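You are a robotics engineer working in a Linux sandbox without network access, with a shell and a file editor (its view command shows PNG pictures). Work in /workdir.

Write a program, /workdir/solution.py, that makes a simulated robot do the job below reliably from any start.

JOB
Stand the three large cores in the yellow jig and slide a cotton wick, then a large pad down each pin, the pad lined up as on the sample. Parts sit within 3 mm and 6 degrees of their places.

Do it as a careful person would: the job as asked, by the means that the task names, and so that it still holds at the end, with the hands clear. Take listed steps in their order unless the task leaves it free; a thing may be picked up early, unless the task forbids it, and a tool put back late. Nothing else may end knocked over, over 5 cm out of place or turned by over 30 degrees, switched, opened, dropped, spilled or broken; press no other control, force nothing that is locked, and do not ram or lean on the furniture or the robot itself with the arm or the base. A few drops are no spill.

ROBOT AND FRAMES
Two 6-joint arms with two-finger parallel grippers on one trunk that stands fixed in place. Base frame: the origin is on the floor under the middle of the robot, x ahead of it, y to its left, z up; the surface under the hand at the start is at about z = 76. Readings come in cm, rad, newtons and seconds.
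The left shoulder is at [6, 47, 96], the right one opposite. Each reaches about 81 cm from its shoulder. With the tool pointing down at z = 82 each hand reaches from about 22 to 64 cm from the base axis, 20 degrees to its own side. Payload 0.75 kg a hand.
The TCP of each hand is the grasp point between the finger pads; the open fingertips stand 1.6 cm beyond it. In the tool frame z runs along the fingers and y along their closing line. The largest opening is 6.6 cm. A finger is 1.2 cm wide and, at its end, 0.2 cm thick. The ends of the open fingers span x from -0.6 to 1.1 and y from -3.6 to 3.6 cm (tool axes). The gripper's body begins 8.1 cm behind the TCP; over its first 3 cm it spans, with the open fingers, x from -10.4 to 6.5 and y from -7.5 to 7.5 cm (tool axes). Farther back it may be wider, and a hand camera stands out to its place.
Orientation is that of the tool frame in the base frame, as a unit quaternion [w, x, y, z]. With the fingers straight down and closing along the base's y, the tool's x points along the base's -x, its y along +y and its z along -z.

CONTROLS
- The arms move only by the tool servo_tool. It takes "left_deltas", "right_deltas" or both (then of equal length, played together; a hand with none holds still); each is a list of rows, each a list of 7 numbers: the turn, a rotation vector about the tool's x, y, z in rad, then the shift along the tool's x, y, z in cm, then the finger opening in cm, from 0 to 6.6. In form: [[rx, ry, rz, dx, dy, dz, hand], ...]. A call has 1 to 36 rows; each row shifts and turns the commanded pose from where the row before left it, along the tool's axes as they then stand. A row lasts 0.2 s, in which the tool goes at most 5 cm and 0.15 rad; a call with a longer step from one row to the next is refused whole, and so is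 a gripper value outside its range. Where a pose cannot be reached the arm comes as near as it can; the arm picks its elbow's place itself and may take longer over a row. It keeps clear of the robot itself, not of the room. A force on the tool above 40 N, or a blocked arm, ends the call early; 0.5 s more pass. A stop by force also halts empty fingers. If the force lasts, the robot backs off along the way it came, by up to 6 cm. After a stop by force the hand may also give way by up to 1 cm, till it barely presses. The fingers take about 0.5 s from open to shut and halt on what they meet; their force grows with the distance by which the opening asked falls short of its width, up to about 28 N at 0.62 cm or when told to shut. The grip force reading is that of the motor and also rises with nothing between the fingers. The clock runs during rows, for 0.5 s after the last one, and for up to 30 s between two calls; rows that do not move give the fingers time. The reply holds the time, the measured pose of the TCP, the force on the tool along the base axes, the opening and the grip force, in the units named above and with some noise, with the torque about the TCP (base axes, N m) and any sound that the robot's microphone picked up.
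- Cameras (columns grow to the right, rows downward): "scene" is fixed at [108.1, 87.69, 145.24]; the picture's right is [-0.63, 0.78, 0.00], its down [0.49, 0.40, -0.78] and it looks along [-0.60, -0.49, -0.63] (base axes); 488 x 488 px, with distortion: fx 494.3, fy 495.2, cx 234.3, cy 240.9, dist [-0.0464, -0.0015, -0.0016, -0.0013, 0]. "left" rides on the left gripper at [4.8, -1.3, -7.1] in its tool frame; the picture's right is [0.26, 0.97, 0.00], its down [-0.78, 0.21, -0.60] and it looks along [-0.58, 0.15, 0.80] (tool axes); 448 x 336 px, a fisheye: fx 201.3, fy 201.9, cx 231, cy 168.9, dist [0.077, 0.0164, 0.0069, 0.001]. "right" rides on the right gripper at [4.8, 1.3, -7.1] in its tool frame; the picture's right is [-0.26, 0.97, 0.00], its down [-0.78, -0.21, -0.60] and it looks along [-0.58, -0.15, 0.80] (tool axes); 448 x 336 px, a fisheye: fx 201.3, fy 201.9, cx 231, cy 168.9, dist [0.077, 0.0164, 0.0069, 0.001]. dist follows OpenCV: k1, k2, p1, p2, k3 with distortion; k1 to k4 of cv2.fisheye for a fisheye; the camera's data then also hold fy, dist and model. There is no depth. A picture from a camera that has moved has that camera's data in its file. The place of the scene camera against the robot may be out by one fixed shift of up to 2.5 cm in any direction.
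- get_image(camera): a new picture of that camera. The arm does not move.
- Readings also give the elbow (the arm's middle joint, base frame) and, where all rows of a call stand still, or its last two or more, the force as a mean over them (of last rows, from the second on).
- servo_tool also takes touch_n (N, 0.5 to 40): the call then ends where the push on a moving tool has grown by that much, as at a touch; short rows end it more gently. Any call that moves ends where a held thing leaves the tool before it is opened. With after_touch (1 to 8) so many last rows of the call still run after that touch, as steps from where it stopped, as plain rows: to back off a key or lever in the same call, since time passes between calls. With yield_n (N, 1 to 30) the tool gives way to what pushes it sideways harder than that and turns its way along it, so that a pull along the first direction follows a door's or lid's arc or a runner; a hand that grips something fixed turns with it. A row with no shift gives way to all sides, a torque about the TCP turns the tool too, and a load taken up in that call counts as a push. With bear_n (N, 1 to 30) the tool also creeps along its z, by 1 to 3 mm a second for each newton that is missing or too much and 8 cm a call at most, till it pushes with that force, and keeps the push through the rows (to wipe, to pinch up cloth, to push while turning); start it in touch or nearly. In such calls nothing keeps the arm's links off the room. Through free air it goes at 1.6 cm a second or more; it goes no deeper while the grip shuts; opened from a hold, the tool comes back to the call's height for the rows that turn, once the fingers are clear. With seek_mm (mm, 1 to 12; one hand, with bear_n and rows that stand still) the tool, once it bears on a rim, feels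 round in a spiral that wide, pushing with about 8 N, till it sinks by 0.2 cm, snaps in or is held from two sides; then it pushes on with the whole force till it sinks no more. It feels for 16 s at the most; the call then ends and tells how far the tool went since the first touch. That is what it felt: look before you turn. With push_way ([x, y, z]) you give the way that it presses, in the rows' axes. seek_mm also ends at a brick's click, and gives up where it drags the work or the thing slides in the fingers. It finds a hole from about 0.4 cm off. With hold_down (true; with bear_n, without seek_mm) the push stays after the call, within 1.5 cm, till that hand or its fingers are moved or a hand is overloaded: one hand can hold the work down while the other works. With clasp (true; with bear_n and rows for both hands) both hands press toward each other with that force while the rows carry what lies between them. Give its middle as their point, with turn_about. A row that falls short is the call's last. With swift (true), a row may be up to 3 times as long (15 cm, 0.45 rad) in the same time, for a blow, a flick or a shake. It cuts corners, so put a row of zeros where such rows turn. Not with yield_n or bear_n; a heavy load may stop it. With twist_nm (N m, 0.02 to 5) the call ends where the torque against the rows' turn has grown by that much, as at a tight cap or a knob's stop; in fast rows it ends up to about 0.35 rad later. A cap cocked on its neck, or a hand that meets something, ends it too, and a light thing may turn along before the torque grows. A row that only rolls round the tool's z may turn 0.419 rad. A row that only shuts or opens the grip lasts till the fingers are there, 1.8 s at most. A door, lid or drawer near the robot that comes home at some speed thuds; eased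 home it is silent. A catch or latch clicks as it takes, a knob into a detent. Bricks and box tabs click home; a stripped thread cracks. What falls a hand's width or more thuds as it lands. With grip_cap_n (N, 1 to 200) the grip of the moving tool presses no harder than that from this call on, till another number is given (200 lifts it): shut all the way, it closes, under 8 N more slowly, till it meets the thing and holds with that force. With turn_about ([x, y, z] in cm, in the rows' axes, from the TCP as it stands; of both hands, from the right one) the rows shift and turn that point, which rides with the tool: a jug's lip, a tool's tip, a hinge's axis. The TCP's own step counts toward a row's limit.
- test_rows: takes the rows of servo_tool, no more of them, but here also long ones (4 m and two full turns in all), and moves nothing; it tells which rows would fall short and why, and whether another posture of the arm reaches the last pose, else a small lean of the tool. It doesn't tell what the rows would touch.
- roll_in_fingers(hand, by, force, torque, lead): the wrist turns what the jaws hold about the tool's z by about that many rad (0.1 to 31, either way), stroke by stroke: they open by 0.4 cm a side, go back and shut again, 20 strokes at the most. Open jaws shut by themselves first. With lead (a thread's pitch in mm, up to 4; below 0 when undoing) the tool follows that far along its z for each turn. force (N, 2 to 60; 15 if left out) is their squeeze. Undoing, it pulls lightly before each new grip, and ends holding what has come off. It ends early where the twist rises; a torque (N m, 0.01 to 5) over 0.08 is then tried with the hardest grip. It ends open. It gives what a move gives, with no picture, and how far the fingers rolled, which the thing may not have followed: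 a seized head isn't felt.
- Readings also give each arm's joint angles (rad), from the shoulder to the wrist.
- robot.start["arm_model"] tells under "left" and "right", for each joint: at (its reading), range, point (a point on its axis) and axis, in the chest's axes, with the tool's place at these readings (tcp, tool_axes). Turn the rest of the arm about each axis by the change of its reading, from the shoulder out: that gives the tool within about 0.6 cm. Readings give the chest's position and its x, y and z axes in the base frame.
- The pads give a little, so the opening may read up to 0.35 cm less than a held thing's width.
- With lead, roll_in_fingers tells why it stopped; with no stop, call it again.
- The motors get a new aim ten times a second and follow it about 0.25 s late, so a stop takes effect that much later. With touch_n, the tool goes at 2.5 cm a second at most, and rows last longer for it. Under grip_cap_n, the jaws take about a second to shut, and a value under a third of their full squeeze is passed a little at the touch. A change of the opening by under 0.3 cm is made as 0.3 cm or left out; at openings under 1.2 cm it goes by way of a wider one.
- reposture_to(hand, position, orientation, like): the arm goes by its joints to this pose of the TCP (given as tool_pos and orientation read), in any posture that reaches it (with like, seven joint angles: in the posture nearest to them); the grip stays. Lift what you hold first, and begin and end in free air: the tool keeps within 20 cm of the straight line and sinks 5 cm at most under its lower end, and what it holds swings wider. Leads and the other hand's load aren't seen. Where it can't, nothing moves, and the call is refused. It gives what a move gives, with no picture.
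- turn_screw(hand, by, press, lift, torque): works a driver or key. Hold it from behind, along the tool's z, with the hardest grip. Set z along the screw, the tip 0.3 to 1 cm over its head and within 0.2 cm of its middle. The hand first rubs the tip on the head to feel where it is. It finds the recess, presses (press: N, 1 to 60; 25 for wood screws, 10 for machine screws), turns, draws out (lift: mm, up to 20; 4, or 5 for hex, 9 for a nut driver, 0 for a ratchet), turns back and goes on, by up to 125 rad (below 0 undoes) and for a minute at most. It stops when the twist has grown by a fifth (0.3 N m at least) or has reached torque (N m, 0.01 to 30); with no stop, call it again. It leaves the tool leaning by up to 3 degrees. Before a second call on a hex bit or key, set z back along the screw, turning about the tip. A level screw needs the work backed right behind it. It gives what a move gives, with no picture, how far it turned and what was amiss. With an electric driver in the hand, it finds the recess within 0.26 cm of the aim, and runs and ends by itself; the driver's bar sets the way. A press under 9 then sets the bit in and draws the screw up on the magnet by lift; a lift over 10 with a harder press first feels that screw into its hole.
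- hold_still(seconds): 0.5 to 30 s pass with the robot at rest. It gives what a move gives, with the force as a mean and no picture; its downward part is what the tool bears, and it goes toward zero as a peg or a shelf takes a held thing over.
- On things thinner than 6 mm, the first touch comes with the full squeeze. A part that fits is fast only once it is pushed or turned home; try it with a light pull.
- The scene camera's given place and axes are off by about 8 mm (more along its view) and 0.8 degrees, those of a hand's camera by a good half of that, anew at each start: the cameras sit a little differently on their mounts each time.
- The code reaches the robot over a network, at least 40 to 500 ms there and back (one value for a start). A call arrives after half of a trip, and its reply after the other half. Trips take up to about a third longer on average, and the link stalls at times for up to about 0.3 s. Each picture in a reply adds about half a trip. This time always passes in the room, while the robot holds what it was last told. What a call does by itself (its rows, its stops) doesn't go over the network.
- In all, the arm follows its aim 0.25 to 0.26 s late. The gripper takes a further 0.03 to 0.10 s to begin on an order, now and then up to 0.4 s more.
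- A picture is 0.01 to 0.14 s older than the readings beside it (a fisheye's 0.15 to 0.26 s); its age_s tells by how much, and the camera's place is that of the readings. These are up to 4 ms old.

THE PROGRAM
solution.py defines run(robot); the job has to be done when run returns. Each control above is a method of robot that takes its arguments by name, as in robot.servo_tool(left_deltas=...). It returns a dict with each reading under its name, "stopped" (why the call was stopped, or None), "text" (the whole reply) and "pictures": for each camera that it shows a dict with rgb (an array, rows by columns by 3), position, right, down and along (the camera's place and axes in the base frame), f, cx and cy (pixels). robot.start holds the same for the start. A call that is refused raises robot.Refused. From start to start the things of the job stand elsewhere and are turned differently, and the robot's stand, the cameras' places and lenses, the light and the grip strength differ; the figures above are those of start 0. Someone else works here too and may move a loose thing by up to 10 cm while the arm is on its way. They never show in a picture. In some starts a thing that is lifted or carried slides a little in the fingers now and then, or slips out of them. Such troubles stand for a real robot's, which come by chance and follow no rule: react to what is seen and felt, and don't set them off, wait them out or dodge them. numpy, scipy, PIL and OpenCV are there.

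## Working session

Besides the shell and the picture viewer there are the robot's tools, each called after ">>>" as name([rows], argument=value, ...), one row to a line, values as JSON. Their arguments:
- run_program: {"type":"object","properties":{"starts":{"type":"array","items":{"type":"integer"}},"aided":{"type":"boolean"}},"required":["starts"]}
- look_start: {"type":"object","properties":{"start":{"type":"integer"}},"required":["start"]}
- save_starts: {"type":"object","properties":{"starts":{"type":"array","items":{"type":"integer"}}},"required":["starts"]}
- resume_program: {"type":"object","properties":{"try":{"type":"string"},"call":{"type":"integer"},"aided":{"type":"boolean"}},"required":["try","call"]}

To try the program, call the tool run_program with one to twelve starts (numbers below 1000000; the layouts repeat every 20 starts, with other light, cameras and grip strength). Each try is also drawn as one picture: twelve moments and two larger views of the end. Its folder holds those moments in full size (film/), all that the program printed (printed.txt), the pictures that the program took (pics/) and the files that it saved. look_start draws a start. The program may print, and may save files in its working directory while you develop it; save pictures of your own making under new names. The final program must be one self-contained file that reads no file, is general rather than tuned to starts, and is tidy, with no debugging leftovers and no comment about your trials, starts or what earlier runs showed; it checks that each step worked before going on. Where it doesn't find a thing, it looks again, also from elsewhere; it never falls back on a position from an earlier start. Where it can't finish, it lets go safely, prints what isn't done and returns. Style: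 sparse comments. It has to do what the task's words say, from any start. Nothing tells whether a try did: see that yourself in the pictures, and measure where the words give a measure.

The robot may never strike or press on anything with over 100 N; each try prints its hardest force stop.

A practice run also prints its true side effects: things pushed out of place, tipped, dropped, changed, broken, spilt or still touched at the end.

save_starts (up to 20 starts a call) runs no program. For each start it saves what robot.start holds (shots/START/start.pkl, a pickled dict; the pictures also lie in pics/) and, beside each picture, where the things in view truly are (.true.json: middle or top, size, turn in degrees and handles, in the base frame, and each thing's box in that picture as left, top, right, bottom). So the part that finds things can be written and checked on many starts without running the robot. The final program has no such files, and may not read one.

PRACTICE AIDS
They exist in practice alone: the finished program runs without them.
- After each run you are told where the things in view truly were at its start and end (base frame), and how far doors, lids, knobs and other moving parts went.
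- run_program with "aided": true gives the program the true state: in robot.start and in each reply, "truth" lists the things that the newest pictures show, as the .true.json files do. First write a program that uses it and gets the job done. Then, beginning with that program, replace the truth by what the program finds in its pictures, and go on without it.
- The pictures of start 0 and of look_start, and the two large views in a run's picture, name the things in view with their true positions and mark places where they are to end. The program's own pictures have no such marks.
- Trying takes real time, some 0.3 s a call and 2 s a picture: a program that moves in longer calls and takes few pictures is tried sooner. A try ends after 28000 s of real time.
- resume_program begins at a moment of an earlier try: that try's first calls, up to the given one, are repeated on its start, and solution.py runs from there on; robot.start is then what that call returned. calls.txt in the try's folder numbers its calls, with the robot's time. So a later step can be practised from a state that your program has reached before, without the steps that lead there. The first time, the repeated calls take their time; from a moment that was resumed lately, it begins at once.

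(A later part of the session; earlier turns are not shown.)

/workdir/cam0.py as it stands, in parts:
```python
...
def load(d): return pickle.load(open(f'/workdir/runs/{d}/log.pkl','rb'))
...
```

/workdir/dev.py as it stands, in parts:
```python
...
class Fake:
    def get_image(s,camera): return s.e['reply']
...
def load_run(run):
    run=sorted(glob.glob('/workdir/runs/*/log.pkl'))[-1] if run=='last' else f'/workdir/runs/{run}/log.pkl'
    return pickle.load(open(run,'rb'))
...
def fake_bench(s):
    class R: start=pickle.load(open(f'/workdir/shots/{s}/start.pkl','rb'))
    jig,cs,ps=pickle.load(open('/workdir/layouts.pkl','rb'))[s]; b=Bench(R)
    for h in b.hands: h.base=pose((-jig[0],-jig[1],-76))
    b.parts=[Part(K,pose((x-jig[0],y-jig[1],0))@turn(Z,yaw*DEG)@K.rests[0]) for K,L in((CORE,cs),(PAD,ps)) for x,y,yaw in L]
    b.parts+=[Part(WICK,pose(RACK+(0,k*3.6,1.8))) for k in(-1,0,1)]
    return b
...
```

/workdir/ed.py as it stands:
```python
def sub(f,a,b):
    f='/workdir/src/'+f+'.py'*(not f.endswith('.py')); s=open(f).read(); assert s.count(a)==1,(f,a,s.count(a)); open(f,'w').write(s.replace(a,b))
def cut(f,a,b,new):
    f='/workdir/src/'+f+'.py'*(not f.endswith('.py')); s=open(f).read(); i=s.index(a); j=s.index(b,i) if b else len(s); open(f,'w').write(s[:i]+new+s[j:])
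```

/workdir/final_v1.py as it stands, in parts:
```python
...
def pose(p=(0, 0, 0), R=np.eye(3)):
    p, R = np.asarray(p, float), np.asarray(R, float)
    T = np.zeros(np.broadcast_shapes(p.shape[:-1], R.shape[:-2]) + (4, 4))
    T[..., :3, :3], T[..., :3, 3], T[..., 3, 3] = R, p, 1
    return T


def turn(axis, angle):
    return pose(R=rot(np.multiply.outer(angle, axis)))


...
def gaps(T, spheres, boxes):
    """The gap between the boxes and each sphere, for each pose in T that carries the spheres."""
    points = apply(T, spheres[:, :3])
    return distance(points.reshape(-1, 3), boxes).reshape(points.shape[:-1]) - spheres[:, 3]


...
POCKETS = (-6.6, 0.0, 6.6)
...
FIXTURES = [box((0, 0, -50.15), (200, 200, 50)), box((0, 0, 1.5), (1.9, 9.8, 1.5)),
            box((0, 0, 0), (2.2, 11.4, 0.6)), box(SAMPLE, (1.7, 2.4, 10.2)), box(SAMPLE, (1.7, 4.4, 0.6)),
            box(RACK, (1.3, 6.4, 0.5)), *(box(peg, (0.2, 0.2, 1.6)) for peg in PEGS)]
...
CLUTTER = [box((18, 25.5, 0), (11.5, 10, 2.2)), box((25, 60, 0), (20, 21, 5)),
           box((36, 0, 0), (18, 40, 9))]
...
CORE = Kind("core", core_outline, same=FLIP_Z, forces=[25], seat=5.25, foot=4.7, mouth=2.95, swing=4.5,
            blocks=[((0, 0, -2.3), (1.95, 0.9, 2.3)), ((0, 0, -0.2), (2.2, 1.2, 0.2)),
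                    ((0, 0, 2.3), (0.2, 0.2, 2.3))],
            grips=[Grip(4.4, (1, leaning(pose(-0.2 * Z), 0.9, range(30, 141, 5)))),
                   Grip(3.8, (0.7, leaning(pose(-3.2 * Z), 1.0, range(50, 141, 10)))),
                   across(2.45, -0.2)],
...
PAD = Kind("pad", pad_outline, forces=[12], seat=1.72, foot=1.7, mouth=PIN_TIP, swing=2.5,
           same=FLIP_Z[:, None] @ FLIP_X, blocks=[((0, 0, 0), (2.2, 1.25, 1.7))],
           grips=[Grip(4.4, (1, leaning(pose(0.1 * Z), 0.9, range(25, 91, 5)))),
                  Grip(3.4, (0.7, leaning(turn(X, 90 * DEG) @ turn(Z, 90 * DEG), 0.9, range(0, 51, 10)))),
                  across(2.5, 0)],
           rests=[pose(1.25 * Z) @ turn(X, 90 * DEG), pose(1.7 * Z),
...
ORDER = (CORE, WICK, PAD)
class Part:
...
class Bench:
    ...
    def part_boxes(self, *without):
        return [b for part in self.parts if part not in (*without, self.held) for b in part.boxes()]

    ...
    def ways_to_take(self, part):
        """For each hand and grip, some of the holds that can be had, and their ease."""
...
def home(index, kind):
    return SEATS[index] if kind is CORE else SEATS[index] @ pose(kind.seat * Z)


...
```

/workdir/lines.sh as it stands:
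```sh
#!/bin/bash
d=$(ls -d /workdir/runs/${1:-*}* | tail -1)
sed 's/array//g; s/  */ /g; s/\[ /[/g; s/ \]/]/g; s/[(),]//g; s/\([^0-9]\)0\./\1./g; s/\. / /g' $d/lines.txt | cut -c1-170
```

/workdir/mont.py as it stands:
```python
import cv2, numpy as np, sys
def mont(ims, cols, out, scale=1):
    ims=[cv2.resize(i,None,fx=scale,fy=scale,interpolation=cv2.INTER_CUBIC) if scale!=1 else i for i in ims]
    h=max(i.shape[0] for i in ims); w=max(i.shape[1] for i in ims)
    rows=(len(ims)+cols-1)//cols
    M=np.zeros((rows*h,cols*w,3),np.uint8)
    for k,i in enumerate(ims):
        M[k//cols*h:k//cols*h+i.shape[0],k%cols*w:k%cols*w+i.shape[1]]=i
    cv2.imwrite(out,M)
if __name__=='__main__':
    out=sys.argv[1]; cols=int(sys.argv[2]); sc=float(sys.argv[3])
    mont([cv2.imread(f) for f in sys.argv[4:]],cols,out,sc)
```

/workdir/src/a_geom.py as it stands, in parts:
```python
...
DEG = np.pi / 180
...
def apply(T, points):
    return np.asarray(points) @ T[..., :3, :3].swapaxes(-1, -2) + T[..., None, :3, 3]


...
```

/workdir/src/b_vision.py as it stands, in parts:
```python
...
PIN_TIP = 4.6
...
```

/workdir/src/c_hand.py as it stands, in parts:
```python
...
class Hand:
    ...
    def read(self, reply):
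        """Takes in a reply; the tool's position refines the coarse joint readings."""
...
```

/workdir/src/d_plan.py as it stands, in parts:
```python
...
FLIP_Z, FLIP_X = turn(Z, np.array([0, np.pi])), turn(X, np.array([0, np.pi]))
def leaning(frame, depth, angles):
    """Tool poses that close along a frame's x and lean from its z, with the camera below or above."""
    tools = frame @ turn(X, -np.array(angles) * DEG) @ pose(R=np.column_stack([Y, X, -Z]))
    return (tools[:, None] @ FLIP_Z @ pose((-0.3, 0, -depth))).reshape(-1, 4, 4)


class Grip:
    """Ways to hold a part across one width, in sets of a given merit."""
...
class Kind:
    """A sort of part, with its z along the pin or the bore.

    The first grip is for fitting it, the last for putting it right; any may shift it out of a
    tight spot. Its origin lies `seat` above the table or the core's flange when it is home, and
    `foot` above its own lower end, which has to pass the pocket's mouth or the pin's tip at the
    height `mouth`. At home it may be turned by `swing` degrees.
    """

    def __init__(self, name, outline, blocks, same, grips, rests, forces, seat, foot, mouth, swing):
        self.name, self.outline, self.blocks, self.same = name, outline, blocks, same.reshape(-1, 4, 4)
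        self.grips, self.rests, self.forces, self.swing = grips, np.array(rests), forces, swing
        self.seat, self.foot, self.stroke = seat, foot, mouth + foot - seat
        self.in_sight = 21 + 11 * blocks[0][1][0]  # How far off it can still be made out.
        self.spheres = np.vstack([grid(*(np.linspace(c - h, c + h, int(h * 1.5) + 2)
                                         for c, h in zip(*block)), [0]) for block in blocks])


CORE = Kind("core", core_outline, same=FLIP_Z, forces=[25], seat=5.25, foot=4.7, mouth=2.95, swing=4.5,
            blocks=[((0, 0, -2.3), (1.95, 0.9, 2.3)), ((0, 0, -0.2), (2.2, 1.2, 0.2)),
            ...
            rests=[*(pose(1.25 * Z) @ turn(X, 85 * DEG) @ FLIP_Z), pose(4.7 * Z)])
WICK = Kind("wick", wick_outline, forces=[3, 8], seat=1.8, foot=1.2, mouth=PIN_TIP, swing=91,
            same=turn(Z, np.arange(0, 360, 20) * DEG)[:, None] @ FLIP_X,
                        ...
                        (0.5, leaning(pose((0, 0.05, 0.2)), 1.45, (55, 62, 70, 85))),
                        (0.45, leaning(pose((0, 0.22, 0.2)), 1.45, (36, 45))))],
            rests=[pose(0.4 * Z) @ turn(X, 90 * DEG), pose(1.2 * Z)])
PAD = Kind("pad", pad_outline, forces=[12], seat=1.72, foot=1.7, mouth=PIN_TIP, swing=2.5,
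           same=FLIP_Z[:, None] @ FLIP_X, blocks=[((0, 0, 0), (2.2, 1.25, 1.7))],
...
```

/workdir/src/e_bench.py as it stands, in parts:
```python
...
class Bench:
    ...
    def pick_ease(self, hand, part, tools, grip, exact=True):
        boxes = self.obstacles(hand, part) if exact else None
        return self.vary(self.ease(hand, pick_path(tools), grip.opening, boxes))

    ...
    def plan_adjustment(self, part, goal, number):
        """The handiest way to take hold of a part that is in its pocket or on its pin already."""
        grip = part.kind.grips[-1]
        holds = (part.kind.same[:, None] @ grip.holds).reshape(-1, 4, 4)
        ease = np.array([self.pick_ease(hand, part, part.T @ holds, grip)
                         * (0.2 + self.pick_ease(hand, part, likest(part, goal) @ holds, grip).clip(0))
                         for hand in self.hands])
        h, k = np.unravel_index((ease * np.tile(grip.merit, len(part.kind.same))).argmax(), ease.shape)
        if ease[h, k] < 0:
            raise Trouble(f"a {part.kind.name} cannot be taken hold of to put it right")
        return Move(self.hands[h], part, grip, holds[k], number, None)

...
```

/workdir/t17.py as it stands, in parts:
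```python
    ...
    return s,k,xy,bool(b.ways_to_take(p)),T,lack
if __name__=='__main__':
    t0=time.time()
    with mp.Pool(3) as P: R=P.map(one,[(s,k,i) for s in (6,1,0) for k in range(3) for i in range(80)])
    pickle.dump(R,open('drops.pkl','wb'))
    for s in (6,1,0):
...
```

>>> resume_program(try="024_start20", call=142, aided=true)

```text
start 20: the program ran to its end; ended at 1153 s after 384 calls; force stops 1, the hardest at 40 N; side effects: none; picture: runs/027_start20/film.png
truly, at the start (base frame, cm): large core middle [41.8, 23.7, 77.3], turned 79.0 degrees; cotton wick middle [43.0, -2.9, 77.8], turned -90.0 degrees; large pad middle [36.9, -2.2, 77.2], turned 14.0 degrees; large core middle [44.8, 16.7, 77.3], turned 91.0 degrees; cotton wick middle [43.0, -6.5, 77.8], turned -90.0 degrees; large pad middle [39.3, -18.3, 77.2], turned -23.0 degrees; large core middle [43.4, 8.5, 77.3], turned 95.0 degrees; cotton wick middle [43.0, -10.1, 77.8], turned -90.0 degrees; large pad middle [34.9, 6.8, 77.2], turned 95.0 degrees; bench scale tare button middle [62.4, 16.5, 77.9], slid to -0.0 (shut 0.0, open 0.2); vaporiser core middle [65.8, 41.3, 77.2], turned -86.0 degrees; bench scale middle [71.0, 22.0, 76.9], turned -90.0 degrees; vaporiser core middle [67.5, 45.9, 77.2], turned 78.0 degrees; vaporiser core middle [65.6, 50.3, 77.2], turned 82.0 degrees; batch card middle [66.0, 2.0, 76.1], turned -86.0 degrees; vaporiser core middle [66.3, 55.1, 77.2], turned 97.0 degrees
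truly, at the end (base frame, cm): large core middle [53.5, -2.0, 81.2], turned 91.0 degrees; cotton wick middle [43.0, -2.9, 77.8], turned -15.0 degrees; large pad middle [36.9, -2.2, 77.2], turned 14.0 degrees; large core middle [53.5, -8.6, 81.2], turned 90.0 degrees; cotton wick middle [43.0, -6.5, 77.8], turned -76.0 degrees; large pad middle [39.3, -18.3, 77.2], turned -23.0 degrees; large core middle [53.5, 4.5, 81.2], turned 90.0 degrees; cotton wick middle [43.0, -10.1, 77.8], turned -99.0 degrees; large pad middle [34.9, 6.8, 77.2], turned 95.0 degrees; batch card middle [66.0, 2.0, 76.1], turned -86.0 degrees; bench scale tare button middle [62.4, 16.5, 77.9], slid to -0.0 (shut 0.0, open 0.2); ink pad middle [78.5, -10.0, 76.8], turned -90.0 degrees; rubber stamp middle [78.0, 2.0, 79.9], turned -90.0 degrees; bench scale middle [71.0, 22.0, 76.9], turned -90.0 degrees; vaporiser core middle [67.5, 45.9, 77.2], turned 78.0 degrees; sponge middle [78.0, -24.0, 77.6]
truly, parts that move: bench scale tare button slides from 0 (shut) to 2 (open) mm: -0 at the start, -0 to -0 on the way, -0 at the end
cut
```

```bash
cd /workdir && ./lines.sh 027 | grep TRY | cut -d' ' -f3-
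```

```text
right M0 [.52 - 1.55] 1.15 .1 F7 moved .79 and: the force on the tool passed its limit 
wicks [[43.0 -2.9 77.8] 0 [43.0 -6.5 77.8] 0 [43.0 -10.1 77.8] 0]
right M1 [.62 -.13 1.81] .7 15.8 F8 moved .07 
right M1 [.48 -.17 1.15] .67 26.0 F12 moved .15 
right M0 [.6 -.16 1.14] .72 5.2 F3 moved .12 
right M0 [.48 .19 1.56] .74 3.3 F3 moved .11 
right M1 [.53 .08 1.62] .72 5.3 F2 moved .03 
right M1 [.46 -.25 1.13] .79 1.0 F7 moved .19 
right M0 [.41 -.14 1.12] .72 4.3 F3 moved .10 
right M0 [.45 .06 1.69] .72 2.6 F1 moved .03 
right M1 [.48 .05 1.67] .67 25.8 F3 moved .04 
right M1 [.5 -.2 1.52] .67 23.1 F9 moved .12 
right M0 [.48 -.14 1.57] .72 5.6 F2 moved .07 
right M0 [.53 .06 1.21] .74 2.7 F2 moved .04 
right M1 [.54 .05 1.23] .72 4.6 F6 moved .04 
right M1 [.47 .04 1.46] .67 25.8 F3 moved .04 
right M0 [.53 .06 1.49] .67 26.8 F2 moved .06 
right M0 [.43 -.12 1.43] .72 5.7 F7 moved .05 
right M1 [.53 -.11 1.43] .77 1.2 F4 moved .09 
right M1 [.45 .21 1.68] .67 21.3 F6 moved .18 
right M0 [.49 .08 1.81] .72 5.8 F8 moved .05 
right M0 [.48 -.24 1.2] .72 3.0 F8 moved .19 
right M1 [.45 -.24 1.24] .72 8.6 F6 moved .21 
right M1 [.48 -.18 1.52] .67 16.8 F5 moved .16 
right M0 [.54 -.17 1.67] .77 3.4 F1 moved .10 
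right M0 [.49 -.22 1.56] .72 5.5 F6 moved .14 
right M1 [.53 -.14 1.57] .7 14.1 F13 moved .08 
right M1 [.53 - 1.19] .72 5.4 F3 moved .02 
right M0 [.52 -.01 1.21] .67 19.5 F1 moved .02 
right M0 [.61 .18 1.53] .72 5.3 F2 moved .18 
right M1 [.52 .05 1.63] .72 5.3 F1 moved .05 
right M1 [.47 .15 1.49] .67 22.6 F3 moved .14 
right M0 [.47 .04 1.57] .72 5.1 F4 moved .08 
right M0 [.48 -.17 1.58] .74 3.2 F7 moved .09 
right M1 [.44 -.21 1.63] .7 16.0 F9 moved .13 
right M1 [.45 .14 1.36] .67 23.7 F4 moved .10 
right M0 [.5 .07 1.45] .67 27.3 F0 moved .04 
right M0 [.61 -.23 1.76] .72 5.4 F2 moved .17 
right M1 [.59 -.17 1.75] .67 24.8 F2 moved .14 
right M1 [.53 -.05 1.7] .74 .0 F2 moved .04 
right M0 [.57 -.03 1.73] .67 26.8 F4 moved .07 
right M0 [.58 .26 1.21] .67 27.2 F3 moved .30 
right M1 [.5 .08 1.32] .67 24.5 F4 moved .04 
right M1 [.48 .23 1.67] .67 22.0 F6 moved .26 
right M0 [.38 .07 1.83] .72 5.7 F5 moved .03 
right M0 [.49 .03 1.52] .72 3.0 F6 moved .08 
right M1 [.58  1.57] .67 24.8 F4 moved .03 
right M1 [.59 .14 1.18] .77 1.4 F4 moved .09 
right M0 [.53 .12 1.23] .67 26.6 F1 moved .07 
right M0 [.43 -.11 1.14] .67 24.3 F11 moved .13 
right M1 [.45 -.03 1.2] .74 .4 F5 moved .08 
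right M1 [.48 .23 1.19] .67 23.8 F1 moved .22 
right M0 [.51 .09 1.24] .72 5.6 F3 moved .07 
right M0 [.44 .09 1.48] .72 2.9 F1 moved .04 
right M1 [.48 .04 1.5] .67 25.6 F1 moved .06 
right M1 [.47 -.26 1.59] .77 .6 F3 moved .21 
right M0 [.61 -.13 1.56] .72 5.4 F7 moved .09 
right M0 [.51 -.06 1.62] .67 19.4 F6 moved .07 
right M1 [.5 -.06 1.7] .67 23.0 F4 moved .18 
right M1 [.49 .12 1.16] .74 .1 F11 moved .15 
right M0 [.58 -.06 1.15] .67 26.5 F2 moved .01 
right M0 [.56 .01 1.61] .67 27.5 F5 moved .09 
right M1 [.63 -.03 1.61] .67 25.7 F4 moved .08 
right M1 [.43 .1 1.55] .67 23.1 F3 moved .12 
right M0 [.28 .02 1.63] .67 27.1 F5 moved .12 
right M0 [.51 - 1.4] .67 25.1 F4 moved .10 
right M1 [.37 -.02 1.46] .67 25.5 F4 moved .06 
right M1 [.44 .06 1.09] .67 25.6 F6 moved .06 
right M0 [.42 .08 1.15] .67 27.1 F6 moved .10 
right M0 [.55 .07 1.47] .72 5.3 F3 moved .07 
right M1 [.6 .17 1.5] .67 26.7 F4 moved .14 
right M1 [.46 -.07 1.08] .67 25.8 F5 moved .05 
right M0 [.41 -.04 1.15] .67 27.1 F2 moved .03 
right M0 [.5 .04 1.63] .67 27.0 F8 moved .11 
right M1 [.42  1.69] .67 26.1 F2 moved .02 
right M1 [.45 -.08 1.48] .67 26.4 F16 moved .20 
right M0 [.73 -.04 1.4] .67 27.2 F8 moved .06 
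right M0 [.51 -.14 1.49] .72 5.4 F5 moved .09 
right M1 [.57 -.14 1.48] .67 26.8 F2 moved .08 
right M1 [.5 .06 1.7] .67 24.7 F3 moved .10 
right M0 [.51 .04 1.8] .67 27.2 F4 moved .02 
right M0 [.47 .05 1.39] .67 26.7 F5 moved .10 
right M1 [.4 -.03 1.45] .74 7.3 F7 moved .39 
right M1 [.41 -.09 1.14] .67 24.9 F6 moved .09 
right M0 [.58 -.01 1.07] .67 26.6 F2 moved .10 
right M0 [.48 .09 1.57] .67 26.7 F6 moved .12 
right M1 [.62 .04 1.59] .67 25.0 F0 moved .05 
right M1 [.5 -.24 1.65] .67 25.1 F7 moved .18 
right M0 [.62 -.14 1.62] .72 5.4 F1 moved .12 
right M0 [.56 .05 1.21] .72 2.9 F1 moved .04 
right M1 [.64 .01 1.22] .67 26.3 F4 moved .06 
right M1 [.41 -.02 1.4] .67 25.9 F8 moved .04 
right M0 [.37 -.02 1.44] .67 27.4 F2 moved .13 
right M0 [.43 -.1 1.46] .67 26.9 F3 moved .05 
right M1 [.48 -.11 1.46] .67 24.9 F3 moved .05 
right M1 [.51 -.21 1.15] .67 25.4 F3 moved .17 
right M0 [.57 -.22 1.16] .72 5.1 F4 moved .18 
right M0 [.46 .17 1.7] .67 18.8 F1 moved .19 
right M1 [.45 .02 1.77] .72 4.2 F2 moved .07 
right M1 [.42 -.06 1.08] .67 25.9 F7 moved .12 
right M0 [.55 -.03 1.14] .67 26.1 F3 moved .03 
right M0 [.28 .21 1.05] .67 25.8 F4 moved .25 
right M1 [.42 .1 1.18] .67 25.4 F8 moved .13 
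right M1 [.57 -.2 1.21] .67 25.2 F10 moved .19 
right M0 [.72 -.22 1.2] .72 6.0 F5 moved .15 
right M0 [.49 -.25 1.64] .74 3.3 F5 moved .28 
right M1 [.57 .1 1.6] .67 26.3 F1 moved .09 
right M1 [.44 -.07 1.08] .67 25.7 F5 moved .04 
right M0 [.44 -.09 1.1] .72 4.8 F2 moved .11 
right M0 [.52 .12 1.63] .72 3.1 F9 moved .11 
right M1 [.55 .04 1.68] .67 26.1 F5 moved .07 
right M1 [.44 -.03 1.65] .67 26.5 F5 moved .11 
right M0 [.49 -.01 1.7] .67 27.3 F5 moved .06 
right M0 [.52 .06 1.14] .67 27.5 F2 moved .06 
right M1 [.51 .02 1.17] .67 25.3 F1 moved .04 
right M1 [.43 -.07 1.07] .67 24.6 F4 moved .06 
right M0 [.51 -.06 1.09] .74 3.4 F3 moved .03 
right M0 [.48 -.24 1.19] .77 3.8 F6 moved .18 
right M1 [.54 -.08 1.16] .67 24.2 F4 moved .22 
right M1 [.49 .12 1.5] .67 25.5 F11 moved .11 
right M0 [.64 .05 1.54] .72 5.5 F2 moved .13 
```

```bash
cd /workdir && sed -n 140,156p runs/027_start20/calls.txt; ./lines.sh 027 | head -14 | cut -c1-150; export OMP_NUM_THREADS=1; python3 - <<'E'
exec(open('dev.py').read())
L=load_run('027_start20')
n=0
for e in L[:40]:
    if e['k']=='read':
        r=e['reply']; print(r['time_s'],r['right_tool_pos'],r['right_force'],r['right_wrist_torque'],r['right_gripper_width'],r['right_finger_force'],r.get('stopped'))
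        if r.get('stopped'): print(r['text'][:900])
        n+=1
        if n>12: break
E
```

```text
140 375.0 s servo_tool
141 377.8 s servo_tool
142 378.1 s get_image
143 384.1 s servo_tool
144 384.5 s get_image
145 387.4 s servo_tool
146 387.8 s get_image
147 391.0 s servo_tool
148 391.4 s get_image
149 393.4 s servo_tool
150 395.2 s servo_tool
151 396.7 s servo_tool
152 397.1 s get_image
153 399.4 s servo_tool
154 401.1 s servo_tool
155 402.9 s servo_tool
156 404.7 s servo_tool
378 CHECKPOINT 142 cpu 1
384 locate wick [0] sup .94 n 50 moved [-.04 -.01  -.6 .5 -.1] true [.05 .01 -.] 0 1 -90
384 locate pad [0] sup .97 n 74 moved [-.02 .04 -.02 .7 .3 -.4] true [.01 -.06 -.11] 90 89 -1
384 locate pad [0] sup .00 n 0 moved [-  -   -.] true [.02 .01 -.09] 90 90 1
384 locate pad [0] sup .00 n 0 moved [  -   .] true [-.03 .02 -.22] 90 90 0
387 locate wick [0 1] sup .91 n 100 moved [-.04 .01 .05 -.6 .7 .] true [.05 -.01 -.05] 0 1 -90
391 settle [.02 .06 .1 -.01 -.01 -.01]
391 locate wick [0 1 2] sup .89 n 150 moved [.01  -.01 .1 -.3 .] true [.04 -.01 -.03] 0 1 90
391 settle [.02 .06 .1 -  -.01]
393 settle [.01  .04 .01 - -.]
395 STOP stopped in row 1 right hand: the force on the tool passed its limit at 40 N the readings are from after the stop; the commanded pose is now t
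395 TRY right M0 [.52 - 1.55] 1.15 .1 F7 moved .79 and: the force on the tool passed its limit 
397 TRY wicks [[43.0 -2.9 77.8] 0 [43.0 -6.5 77.8] 0 [43.0 -10.1 77.8] 0]
399 TRY right M1 [.62 -.13 1.81] .7 15.8 F8 moved .07 
378.1 [49.56, -1.59, 84.33] [1.1, 0.5, -0.4] [0.1, 0.11, 0.02] 5.26 0.1 None
378.1 [49.56, -1.59, 84.33] [1.1, 0.5, -0.4] [0.1, 0.11, 0.02] 5.26 0.1 None
384.1 [40.19, -8.51, 85.55] [-2.9, -4.5, -2.0] [0.23, 0.03, 0.07] 2.06 0.2 None
387.4 [41.77, -8.89, 82.02] [4.4, 8.9, -2.1] [-0.21, 0.11, -0.1] 2.06 0.1 None
391.0 [42.86, -9.68, 79.6] [-4.2, -6.4, 0.8] [0.19, -0.13, 0.14] 2.06 0.0 None
393.4 [42.86, -9.74, 79.45] [-4.0, -5.7, 0.0] [0.25, -0.01, 0.1] 2.06 0.0 None
395.2 [42.38, -9.16, 79.7] [-1.4, 0.4, 0.8] [0.1, 0.02, 0.0] 1.15 0.1 stopped in row 1 (right hand): the force on the tool passed its limit at 40 N (the readings are from after the stop); the commanded pose is now the measured one
time_s: 395.2
left_tool_pos: [34.2, 42.79, 105.79]
left_orientation: [0.047, 0.073, 0.996, -0.007]
left_force: [0.7, 1.6, 0.1]
left_mean force: [0.61, -0.25, 0.19]
left_wrist_torque: [-0.01, 0.01, 0.0]
left_gripper_width: 5.76
left_finger_force: 0.1
left_joint angles: [0.143, -0.305, 0.0, 1.902, 0.009, 1.452, -0.007]
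left_elbow: [2.69, 47.5, 126.39]
right_tool_pos: [42.38, -9.16, 79.7]
right_orientation: [0.221, 0.252, 0.94, -0.058]
right_force: [-1.4, 0.4, 0.8]
right_mean force: [-2.52, -3.91, 0.39]
right_wrist_torque: [0.1, 0.02, 0.0]
right_gripper_width: 1.15
right_finger_force: 0.1
right_joint angles: [0.974, 0.782, 0.0, 1.333, -0.534, 1.054, 1.772]
right_elbow: [20.18, -25.99, 113.1]
right joints allow a turn about the tool's z of: [1.222, -4.712]
chest position: [0.01, 0.02, 96.02]
chest axes: [[1.0, 0.0, 0.0], [0.0, 1.0, 0.0], [0.0, 0.0, 1.0]]
stops so far: 1, the hardest at 40 N

396.7 [42.89, -9.62, 79.73] [2.5, 4.6, 0.5] [-0.2, 0.14, -0.17] 2.14 0.0 None
399.4 [42.9, -9.69, 79.71] [-1.8, -2.5, 0.5] [0.17, -0.07, 0.12] 0.7 15.8 None
401.1 [42.92, -9.61, 79.71] [2.5, 4.0, -0.6] [-0.25, 0.01, -0.02] 2.11 0.0 None
402.9 [43.51, -10.21, 79.12] [-1.5, -4.4, -2.3] [0.26, -0.03, 0.1] 2.11 0.0 None
404.7 [43.04, -9.67, 79.07] [4.5, 7.8, -1.6] [-0.17, 0.18, -0.13] 2.11 0.0 None
407.4 [42.99, -9.81, 79.1] [-1.6, -1.9, -0.4] [-0.04, -0.09, 0.05] 0.67 26.0 None
```

```bash
cd /workdir && cat > solution.py <<'E'
def run(robot):
    def show(r):
        print(r["time_s"], r["right_tool_pos"], r["right_force"], r["right_gripper_width"], r["right_finger_force"], (r["stopped"] or "")[:60])
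    def look():
        r = robot.get_image(camera="right")
        print([(t["centre"], t["yaw"], t["tilt"]) for t in r.get("truth") or [] if t["name"] == "cotton wick"][-1:])
    show(robot.servo_tool(right_deltas=[[0] * 7] * 3, grip_cap_n=3))
    look()
    show(robot.servo_tool(right_deltas=[[0] * 7] * 3, grip_cap_n=8))
    look()
E
```

```text
(no output)
```

>>> resume_program(try="027_start20", call=149, aided=true)

```text
start 20: the program ran to its end; ended at 399 s after 4 calls; force stops 0; side effects: w wick2 is still touched; picture: runs/028_start20/film.png
truly, at the start (base frame, cm): large core middle [41.8, 23.7, 77.3], turned 79.0 degrees; cotton wick middle [43.0, -2.9, 77.8], turned -90.0 degrees; large pad middle [36.9, -2.2, 77.2], turned 14.0 degrees; large core middle [44.8, 16.7, 77.3], turned 91.0 degrees; cotton wick middle [43.0, -6.5, 77.8], turned -90.0 degrees; large pad middle [39.3, -18.3, 77.2], turned -23.0 degrees; large core middle [43.4, 8.5, 77.3], turned 95.0 degrees; cotton wick middle [43.0, -10.1, 77.8], turned -90.0 degrees; large pad middle [34.9, 6.8, 77.2], turned 95.0 degrees; bench scale tare button middle [62.4, 16.5, 77.9], slid to -0.0 (shut 0.0, open 0.2); vaporiser core middle [65.8, 41.3, 77.2], turned -86.0 degrees; bench scale middle [71.0, 22.0, 76.9], turned -90.0 degrees; vaporiser core middle [67.5, 45.9, 77.2], turned 78.0 degrees; vaporiser core middle [65.6, 50.3, 77.2], turned 82.0 degrees; batch card middle [66.0, 2.0, 76.1], turned -86.0 degrees; vaporiser core middle [66.3, 55.1, 77.2], turned 97.0 degrees
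truly, at the end (base frame, cm): large core middle [53.5, -2.0, 81.2], turned 91.0 degrees; cotton wick middle [43.0, -2.9, 77.8], turned -90.0 degrees; large pad middle [36.9, -2.2, 77.2], turned 14.0 degrees; large core middle [53.5, -8.6, 81.2], turned 90.0 degrees; cotton wick middle [43.0, -6.5, 77.8], turned -90.0 degrees; large pad middle [39.3, -18.3, 77.2], turned -23.0 degrees; large core middle [53.5, 4.5, 81.2], turned 90.0 degrees; cotton wick middle [43.0, -10.1, 77.8], turned -92.0 degrees; large pad middle [34.9, 6.8, 77.2], turned 95.0 degrees; batch card middle [66.0, 2.0, 76.1], turned -86.0 degrees; bench scale tare button middle [62.4, 16.5, 77.9], slid to -0.0 (shut 0.0, open 0.2); ink pad middle [78.5, -10.0, 76.8], turned -90.0 degrees; rubber stamp middle [78.0, 2.0, 79.9], turned -90.0 degrees; sponge middle [78.0, -24.0, 77.6]; bench scale middle [71.0, 22.0, 76.9], turned -90.0 degrees; vaporiser core middle [67.5, 45.9, 77.2], turned 78.0 degrees
truly, parts that move: bench scale tare button slides from 0 (shut) to 2 (open) mm: -0 at the start, -0 to -0 on the way, -0 at the end
395.9 [42.86, -9.7, 79.49] [-1.4, -2.5, -1.0] 0.67 24.7 
[([43.0, -10.1, 77.8], -92.0, 1)]
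398.0 [42.86, -9.71, 79.5] [-1.4, -3.3, 0.5] 0.67 24.6 
[([43.0, -10.1, 77.8], -92.0, 1)]
```

```bash
cd /workdir && cp final_v1.py solution.py && export OMP_NUM_THREADS=1 && cat > drops.py <<'E'
exec(open('dev.py').read())
import multiprocessing as mp
def case(k,seed):
    kind=ORDER[k]; r=np.random.default_rng(seed*3+k); s=seed%20
    b=fake_bench(s); own=[p for p in b.parts if p.kind is kind]; r.shuffle(own); done=r.integers(3); slots=r.permutation(3)
    b.parts=[p for p in b.parts if ORDER.index(p.kind)>k]+own[done+1:]
    for i in range(3):
        for K in ORDER[:k+1]:
            if K is kind and i not in slots[:done]: continue
            p=Part(K,home(i,K)); p.placed=True; b.parts.append(p)
    a=own[done].T[:2,3]; g=np.array([-6,POCKETS[slots[done]]])
    for _ in range(500):
        xy=a+(g-a)*r.uniform()**1.5+r.normal(0,3,2)
        rest=kind.rests[r.choice([0,0,0,0,1,1] if kind is PAD else [0,1] if kind is CORE else [0])]
        T=pose((*xy,0))@turn(Z,r.uniform(0,6.3))@rest
        if gaps(T,kind.spheres,FIXTURES[1:]+CLUTTER+b.part_boxes()).min()>0.02 and xy[0]>-20: break
    p=Part(kind,T); b.parts.append(p); return b,p,s
def one(a):
    b,p,s=case(*a); ok=bool(b.ways_to_take(p)); alone=ok
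    if not ok:
        b.parts=[q for q in b.parts if q.placed or q is p or q.kind is not p.kind]; ok=bool(b.ways_to_take(p))
        b.parts=[q for q in b.parts if q.placed or q is p]; alone=bool(b.ways_to_take(p))
    return a,s,p.T,ok,alone
if __name__=='__main__':
    with mp.Pool(2) as P: R=P.map(one,[(k,i) for k in range(3) for i in range(300)])
    pickle.dump(R,open('drops.pkl','wb'))
    for k in range(3):
        r=[x for x in R if x[0][0]==k]; print(ORDER[k].name,'ok %.3f  with loose parts cleared %.3f'%(np.mean([x[3] for x in r]),np.mean([x[4] for x in r])))
        print('   ',' '.join('%d:(%.1f,%.1f,%d)%s'%(x[0][1],*x[2][:2,3],np.degrees(np.arctan2(x[2][1,2],x[2][0,2])),'*'*x[4]) for x in r if not x[3]))
E
time python3 drops.py
```

```text
core ok 0.973  with loose parts cleared 0.980
    20:(-6.6,-3.3,-82) 62:(-5.8,9.0,93) 81:(-7.1,6.0,137)* 127:(-5.8,17.4,-97) 133:(-5.2,6.9,100) 182:(-5.8,7.1,71)* 208:(-4.7,-3.8,96) 275:(-5.0,-5.6,54)
wick ok 0.843  with loose parts cleared 0.870
    23:(-8.3,-10.6,-84) 25:(-4.5,-2.4,112) 31:(-8.3,-4.1,90) 33:(-4.4,8.9,-95) 39:(-4.0,-6.9,-63)* 43:(-12.8,-3.0,-104) 48:(-4.1,-1.5,-79) 55:(-7.9,-3.3,-102) 56:(-12.5,1.7,39) 58:(-5.4,6.3,-111) 71:(-8.5,-3.7,-102) 76:(-7.8,-9.9,-86) 89:(-8.1,0.1,96) 93:(-15.2,-0.4,25)* 98:(-3.1,2.8,66) 102:(-14.7,1.3,124)* 113:(-13.2,-1.2,85) 116:(-7.1,-5.4,-134)* 119:(-7.9,-3.3,-119) 121:(-8.3,1.0,-74) 131:(-13.2,-1.6,-82) 134:(-4.0,-3.9,-102) 136:(-8.3,-4.4,75) 138:(-8.0,-4.6,98) 139:(-8.3,-6.4,-100) 140:(-12.9,-5.8,-119) 144:(-8.2,-9.2,105) 156:(-8.0,-6.3,-117) 157:(-8.1,-5.0,-88) 162:(-13.2,1.3,118)* 177:(-4.9,-1.6,81) 186:(-3.0,-4.1,-106) 204:(-8.5,-1.1,-86) 222:(-3.5,4.3,-108) 242:(-8.2,-4.4,58) 244:(-4.4,-7.9,86)* 247:(-8.2,-5.0,83) 254:(-9.5,2.9,150) 256:(-7.4,-9.2,-99)* 265:(-8.3,-9.3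,-81) 269:(-8.5,-7.4,92) 277:(-3.6,-4.4,101) 282:(-7.0,3.5,-109)* 284:(-12.4,1.5,-91) 286:(-4.0,-3.5,109) 289:(-4.8,0.1,-108) 297:(-9.0,-12.1,-175)
pad ok 0.987  with loose parts cleared 0.987
    15:(9.0,-11.6,-177) 30:(5.5,-8.6,-77) 93:(6.3,-7.9,-143) 295:(6.1,-11.1,-8)
real	2m55.614s
user	5m14.364s
sys	0m2.381s
```

```bash
cd /workdir && cp -r src src_v1 && export OMP_NUM_THREADS=1 && cat > t19.py <<'E'
exec(open('ed.py').read())
sub('d_plan','''    The first grip is for fitting it, the last for putting it right; any may shift it out of a
    tight spot. Its origin lies `seat` above the table or the core's flange when it is home, and
    `foot` above its own lower end, which has to pass the pocket's mouth or the pin's tip at the
    height `mouth`. At home it may be turned by `swing` degrees.
''','''    The first grip is for fitting it, the one numbered `righting` for putting it right; any may
    shift it out of a tight spot. Its origin lies `seat` above the table or the core's flange when
    it is home, and `foot` above its own lower end, which has to pass the pocket's mouth or the
    pin's tip at the height `mouth`. At home it may be turned by `swing` degrees.
''')
sub('d_plan','same, grips, rests, forces, seat, foot, mouth, swing):','same, grips, righting, rests, forces, seat, foot, mouth, swing):')
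sub('d_plan','''        self.grips, self.rests, self.forces, self.swing = grips, np.array(rests), forces, swing
        self.seat, self.foot, self.stroke = seat, foot, mouth + foot - seat
''','''        self.grips, self.righting, self.rests, self.forces = grips, grips[righting], np.array(rests), forces
        self.seat, self.foot, self.stroke, self.swing = seat, foot, mouth + foot - seat, swing
''')
sub('d_plan','mouth=2.95, swing=4.5,','mouth=2.95, swing=4.5, righting=2,')
sub('d_plan','mouth=PIN_TIP, swing=91,','mouth=PIN_TIP, swing=91, righting=0,')
sub('d_plan','mouth=PIN_TIP, swing=2.5,','mouth=PIN_TIP, swing=2.5, righting=2,')
sub('d_plan','''(0.45, leaning(pose((0, 0.22, 0.2)), 1.45, (36, 45))))],''','''(0.45, leaning(pose((0, 0.22, 0.2)), 1.45, (36, 45)))),
                   Grip(2.4, (0.6, leaning(turn(Y, 90 * DEG), 1.45, (0, 10))),
                        (0.5, leaning(turn(Y, 90 * DEG) @ pose(0.22 * Y), 1.45, (0, 10))))],''')
sub('e_bench','part.kind.grips[-1]','part.kind.righting')
E
python3 t19.py && cat > drops2.py <<'E'
src=open('drops.py').read().split("if __name__")[0]; exec(src)
R=pickle.load(open('drops.pkl','rb'))
def two(a):
    b,p,s=case(*a); b.parts=[q for q in b.parts if q.placed or q is p or q.kind is not p.kind]
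    w=b.ways_to_take(p); return a,s,p.T,[(h.name[0],g.width,round(e.max(),2)) for h,g,_,e in w]
ks=[int(x) for x in sys.argv[1:]]
with mp.Pool(2) as P: S=P.map(two,[r[0] for r in R if not r[3] and r[0][0] in ks])
print(sum(bool(x[3]) for x in S),'of',len(S))
for a,s,T,w in S: print(a,s,T[:2,3].round(1),round(np.degrees(np.arctan2(T[1,2],T[0,2]))),[(h,g,float(e)) for h,g,e in w])
E
python3 drops2.py 1
```

```text
38 of 47
(1, 23) 3 [ -8.3 -10.6] -84 [('r', 2.4, 0.46)]
(1, 25) 5 [-4.5 -2.4] 113 [('l', 2.4, 0.5), ('r', 2.4, 0.35)]
(1, 31) 11 [-8.3 -4.1] 90 [('l', 2.4, 0.32), ('r', 2.4, 0.42)]
(1, 33) 13 [-4.4  8.9] -96 [('l', 2.4, 0.49)]
(1, 39) 19 [-4.  -6.9] -64 [('r', 2.4, 0.32)]
(1, 43) 3 [-12.8  -3. ] -105 [('l', 2.4, 0.21), ('r', 2.4, 0.32)]
(1, 48) 8 [-4.1 -1.5] -80 [('l', 2.4, 0.15), ('r', 2.4, 0.5)]
(1, 55) 15 [-7.9 -3.3] -103 [('l', 2.4, 0.38)]
(1, 56) 16 [-12.5   1.7] 40 [('l', 2.4, 0.6), ('r', 2.4, 0.6)]
(1, 58) 18 [-5.4  6.3] -111 [('l', 2.4, 0.5)]
(1, 71) 11 [-8.5 -3.7] -102 []
(1, 76) 16 [-7.8 -9.9] -86 [('r', 2.4, 0.29)]
(1, 89) 9 [-8.1  0.1] 96 [('l', 2.4, 0.42), ('r', 2.4, 0.24)]
(1, 93) 13 [-15.2  -0.4] 25 [('l', 2.4, 0.52), ('r', 2.4, 0.6)]
(1, 98) 18 [-3.1  2.8] 66 []
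(1, 102) 2 [-14.7   1.3] 124 [('r', 2.4, 0.6)]
(1, 113) 13 [-13.2  -1.2] 86 [('l', 2.4, 0.31), ('r', 2.4, 0.18)]
(1, 116) 16 [-7.1 -5.4] -134 [('l', 2.4, 0.18), ('r', 2.4, 0.49)]
(1, 119) 19 [-7.9 -3.3] -119 []
(1, 121) 1 [-8.3  1. ] -75 []
(1, 131) 11 [-13.2  -1.6] -83 [('l', 2.4, 0.48), ('r', 2.4, 0.38)]
(1, 134) 14 [-4.  -3.9] -103 [('l', 2.4, 0.35), ('r', 2.4, 0.21)]
(1, 136) 16 [-8.3 -4.4] 76 [('l', 2.4, 0.04), ('r', 2.4, 0.13)]
(1, 138) 18 [-8.  -4.6] 98 [('l', 2.4, 0.05), ('r', 2.4, 0.52)]
(1, 139) 19 [-8.3 -6.4] -100 [('l', 2.4, 0.05), ('r', 2.4, 0.19)]
(1, 140) 0 [-12.9  -5.8] -119 []
(1, 144) 4 [-8.2 -9.2] 105 [('r', 2.4, 0.35)]
(1, 156) 16 [-8.  -6.3] -118 []
(1, 157) 17 [-8.1 -5. ] -88 [('l', 2.4, 0.14), ('r', 2.4, 0.37)]
(1, 162) 2 [-13.2   1.3] 119 [('r', 2.4, 0.08)]
(1, 177) 17 [-4.9 -1.6] 82 [('l', 2.4, 0.3), ('r', 2.4, 0.03)]
(1, 186) 6 [-3.  -4.1] -106 []
(1, 204) 4 [-8.5 -1.1] -87 [('l', 2.4, 0.12), ('r', 2.4, 0.36)]
(1, 222) 2 [-3.5  4.3] -108 [('l', 2.4, 0.09), ('r', 2.4, 0.34)]
(1, 242) 2 [-8.2 -4.4] 59 []
(1, 244) 4 [-4.4 -7.9] 86 [('r', 2.4, 0.32)]
(1, 247) 7 [-8.2 -5. ] 84 [('r', 2.4, 0.5)]
(1, 254) 14 [-9.5  2.9] 150 [('l', 2.4, 0.6), ('r', 2.4, 0.33)]
(1, 256) 16 [-7.4 -9.2] -99 []
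(1, 265) 5 [-8.3 -9.3] -81 [('l', 2.4, 0.29), ('r', 2.4, 0.42)]
(1, 269) 9 [-8.5 -7.4] 93 [('l', 2.4, 0.07), ('r', 2.4, 0.41)]
(1, 277) 17 [-3.6 -4.4] 101 [('r', 2.4, 0.29)]
(1, 282) 2 [-7.   3.5] -109 [('l', 2.4, 0.16), ('r', 2.4, 0.6)]
(1, 284) 4 [-12.4   1.5] -91 [('l', 2.4, 0.36), ('r', 2.4, 0.39)]
(1, 286) 6 [-4.  -3.5] 109 [('r', 2.4, 0.5)]
(1, 289) 9 [-4.8  0.1] -109 [('l', 2.4, 0.49)]
(1, 297) 17 [ -9.  -12.1] -176 [('l', 2.4, 0.11), ('r', 2.4, 0.6)]
```

```bash
cd /workdir && export OMP_NUM_THREADS=1 && cat > t20.py <<'E'
src=open('drops.py').read().split("if __name__")[0]; exec(src)
R=pickle.load(open('drops.pkl','rb'))
frame=lambda x: pose((x,0,-2.35))@turn(X,-90*DEG)@turn(Z,90*DEG)
G=Grip(4.7,*((0.5,leaning(frame(x)@flip,1.1,range(-30,31,10))) for x in(-1.25,1.25) for flip in FLIP_X[:1]))
print(G.holds[6].round(2))
def moved(seed):
    r=np.random.default_rng(seed); s=seed%20; b=fake_bench(s); cs=[p for p in b.parts if p.kind is CORE]; r.shuffle(cs); p=cs[0]; done=r.integers(3)
    for q,i in zip(cs[1:1+done],r.permutation(3)): q.T=home(i,CORE); q.placed=True
    for _ in range(200):
        a=r.uniform(0,6.3); T=pose(r.uniform(4,10)*np.array([np.cos(a),np.sin(a),0]))@p.T@turn(Y,r.normal(0,.3))
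        T=pose(T[:3,3]*(1,1,0))@turn(Z,np.arctan2(T[1,0],T[0,0]))@CORE.rests[0]
        if gaps(T,CORE.spheres,FIXTURES[1:]+CLUTTER+b.part_boxes(p)).min()>.5 and apply(T,CORE.spheres[:,:3])[:,0].min()>-20.5: break
    p.T=T; return b,p,s
def two(a):
    b,p,s=case(*a) if a[0]==0 else moved(a[1]); b.parts=[q for q in b.parts if q.placed or q is p or q.kind is not p.kind]
    if b.ways_to_take(p): return None
    holds=(CORE.same[:,None]@G.holds).reshape(-1,4,4)
    return a,s,p.T[:2,3].round(1),round(np.degrees(np.arctan2(p.T[1,2],p.T[0,2]))),[round(float(b.pick_ease(h,p,p.T@holds,G).max()),2) for h in b.hands]
with mp.Pool(2) as P: S=P.map(two,[r[0] for r in R if not r[3] and r[0][0]==0]+[(9,i) for i in range(400)])
for x in S:
    if x: print(x)
E
time python3 t20.py
```

```text
[[-1.    0.    0.   -0.95]
 [ 0.    0.   -1.    1.1 ]
 [-0.   -1.   -0.   -2.35]
 [ 0.    0.    0.    1.  ]]
((0, 20), 0, array([-6.6, -3.3]), -83, [0.09, 0.55])
((0, 62), 2, array([-5.8,  9. ]), 94, [0.1, 1.0])
((0, 81), 1, array([-7.1,  6. ]), 137, [-inf, -inf])
((0, 127), 7, array([-5.8, 17.4]), -97, [0.79, -inf])
((0, 133), 13, array([-5.2,  6.9]), 101, [1.0, 0.44])
((0, 182), 2, array([-5.8,  7.1]), 72, [0.24, 1.0])
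((0, 208), 8, array([-4.7, -3.8]), 97, [-inf, 1.0])
((0, 275), 15, array([-5. , -5.6]), 54, [0.52, -inf])
real	0m39.099s
user	1m12.674s
sys	0m1.295s
```

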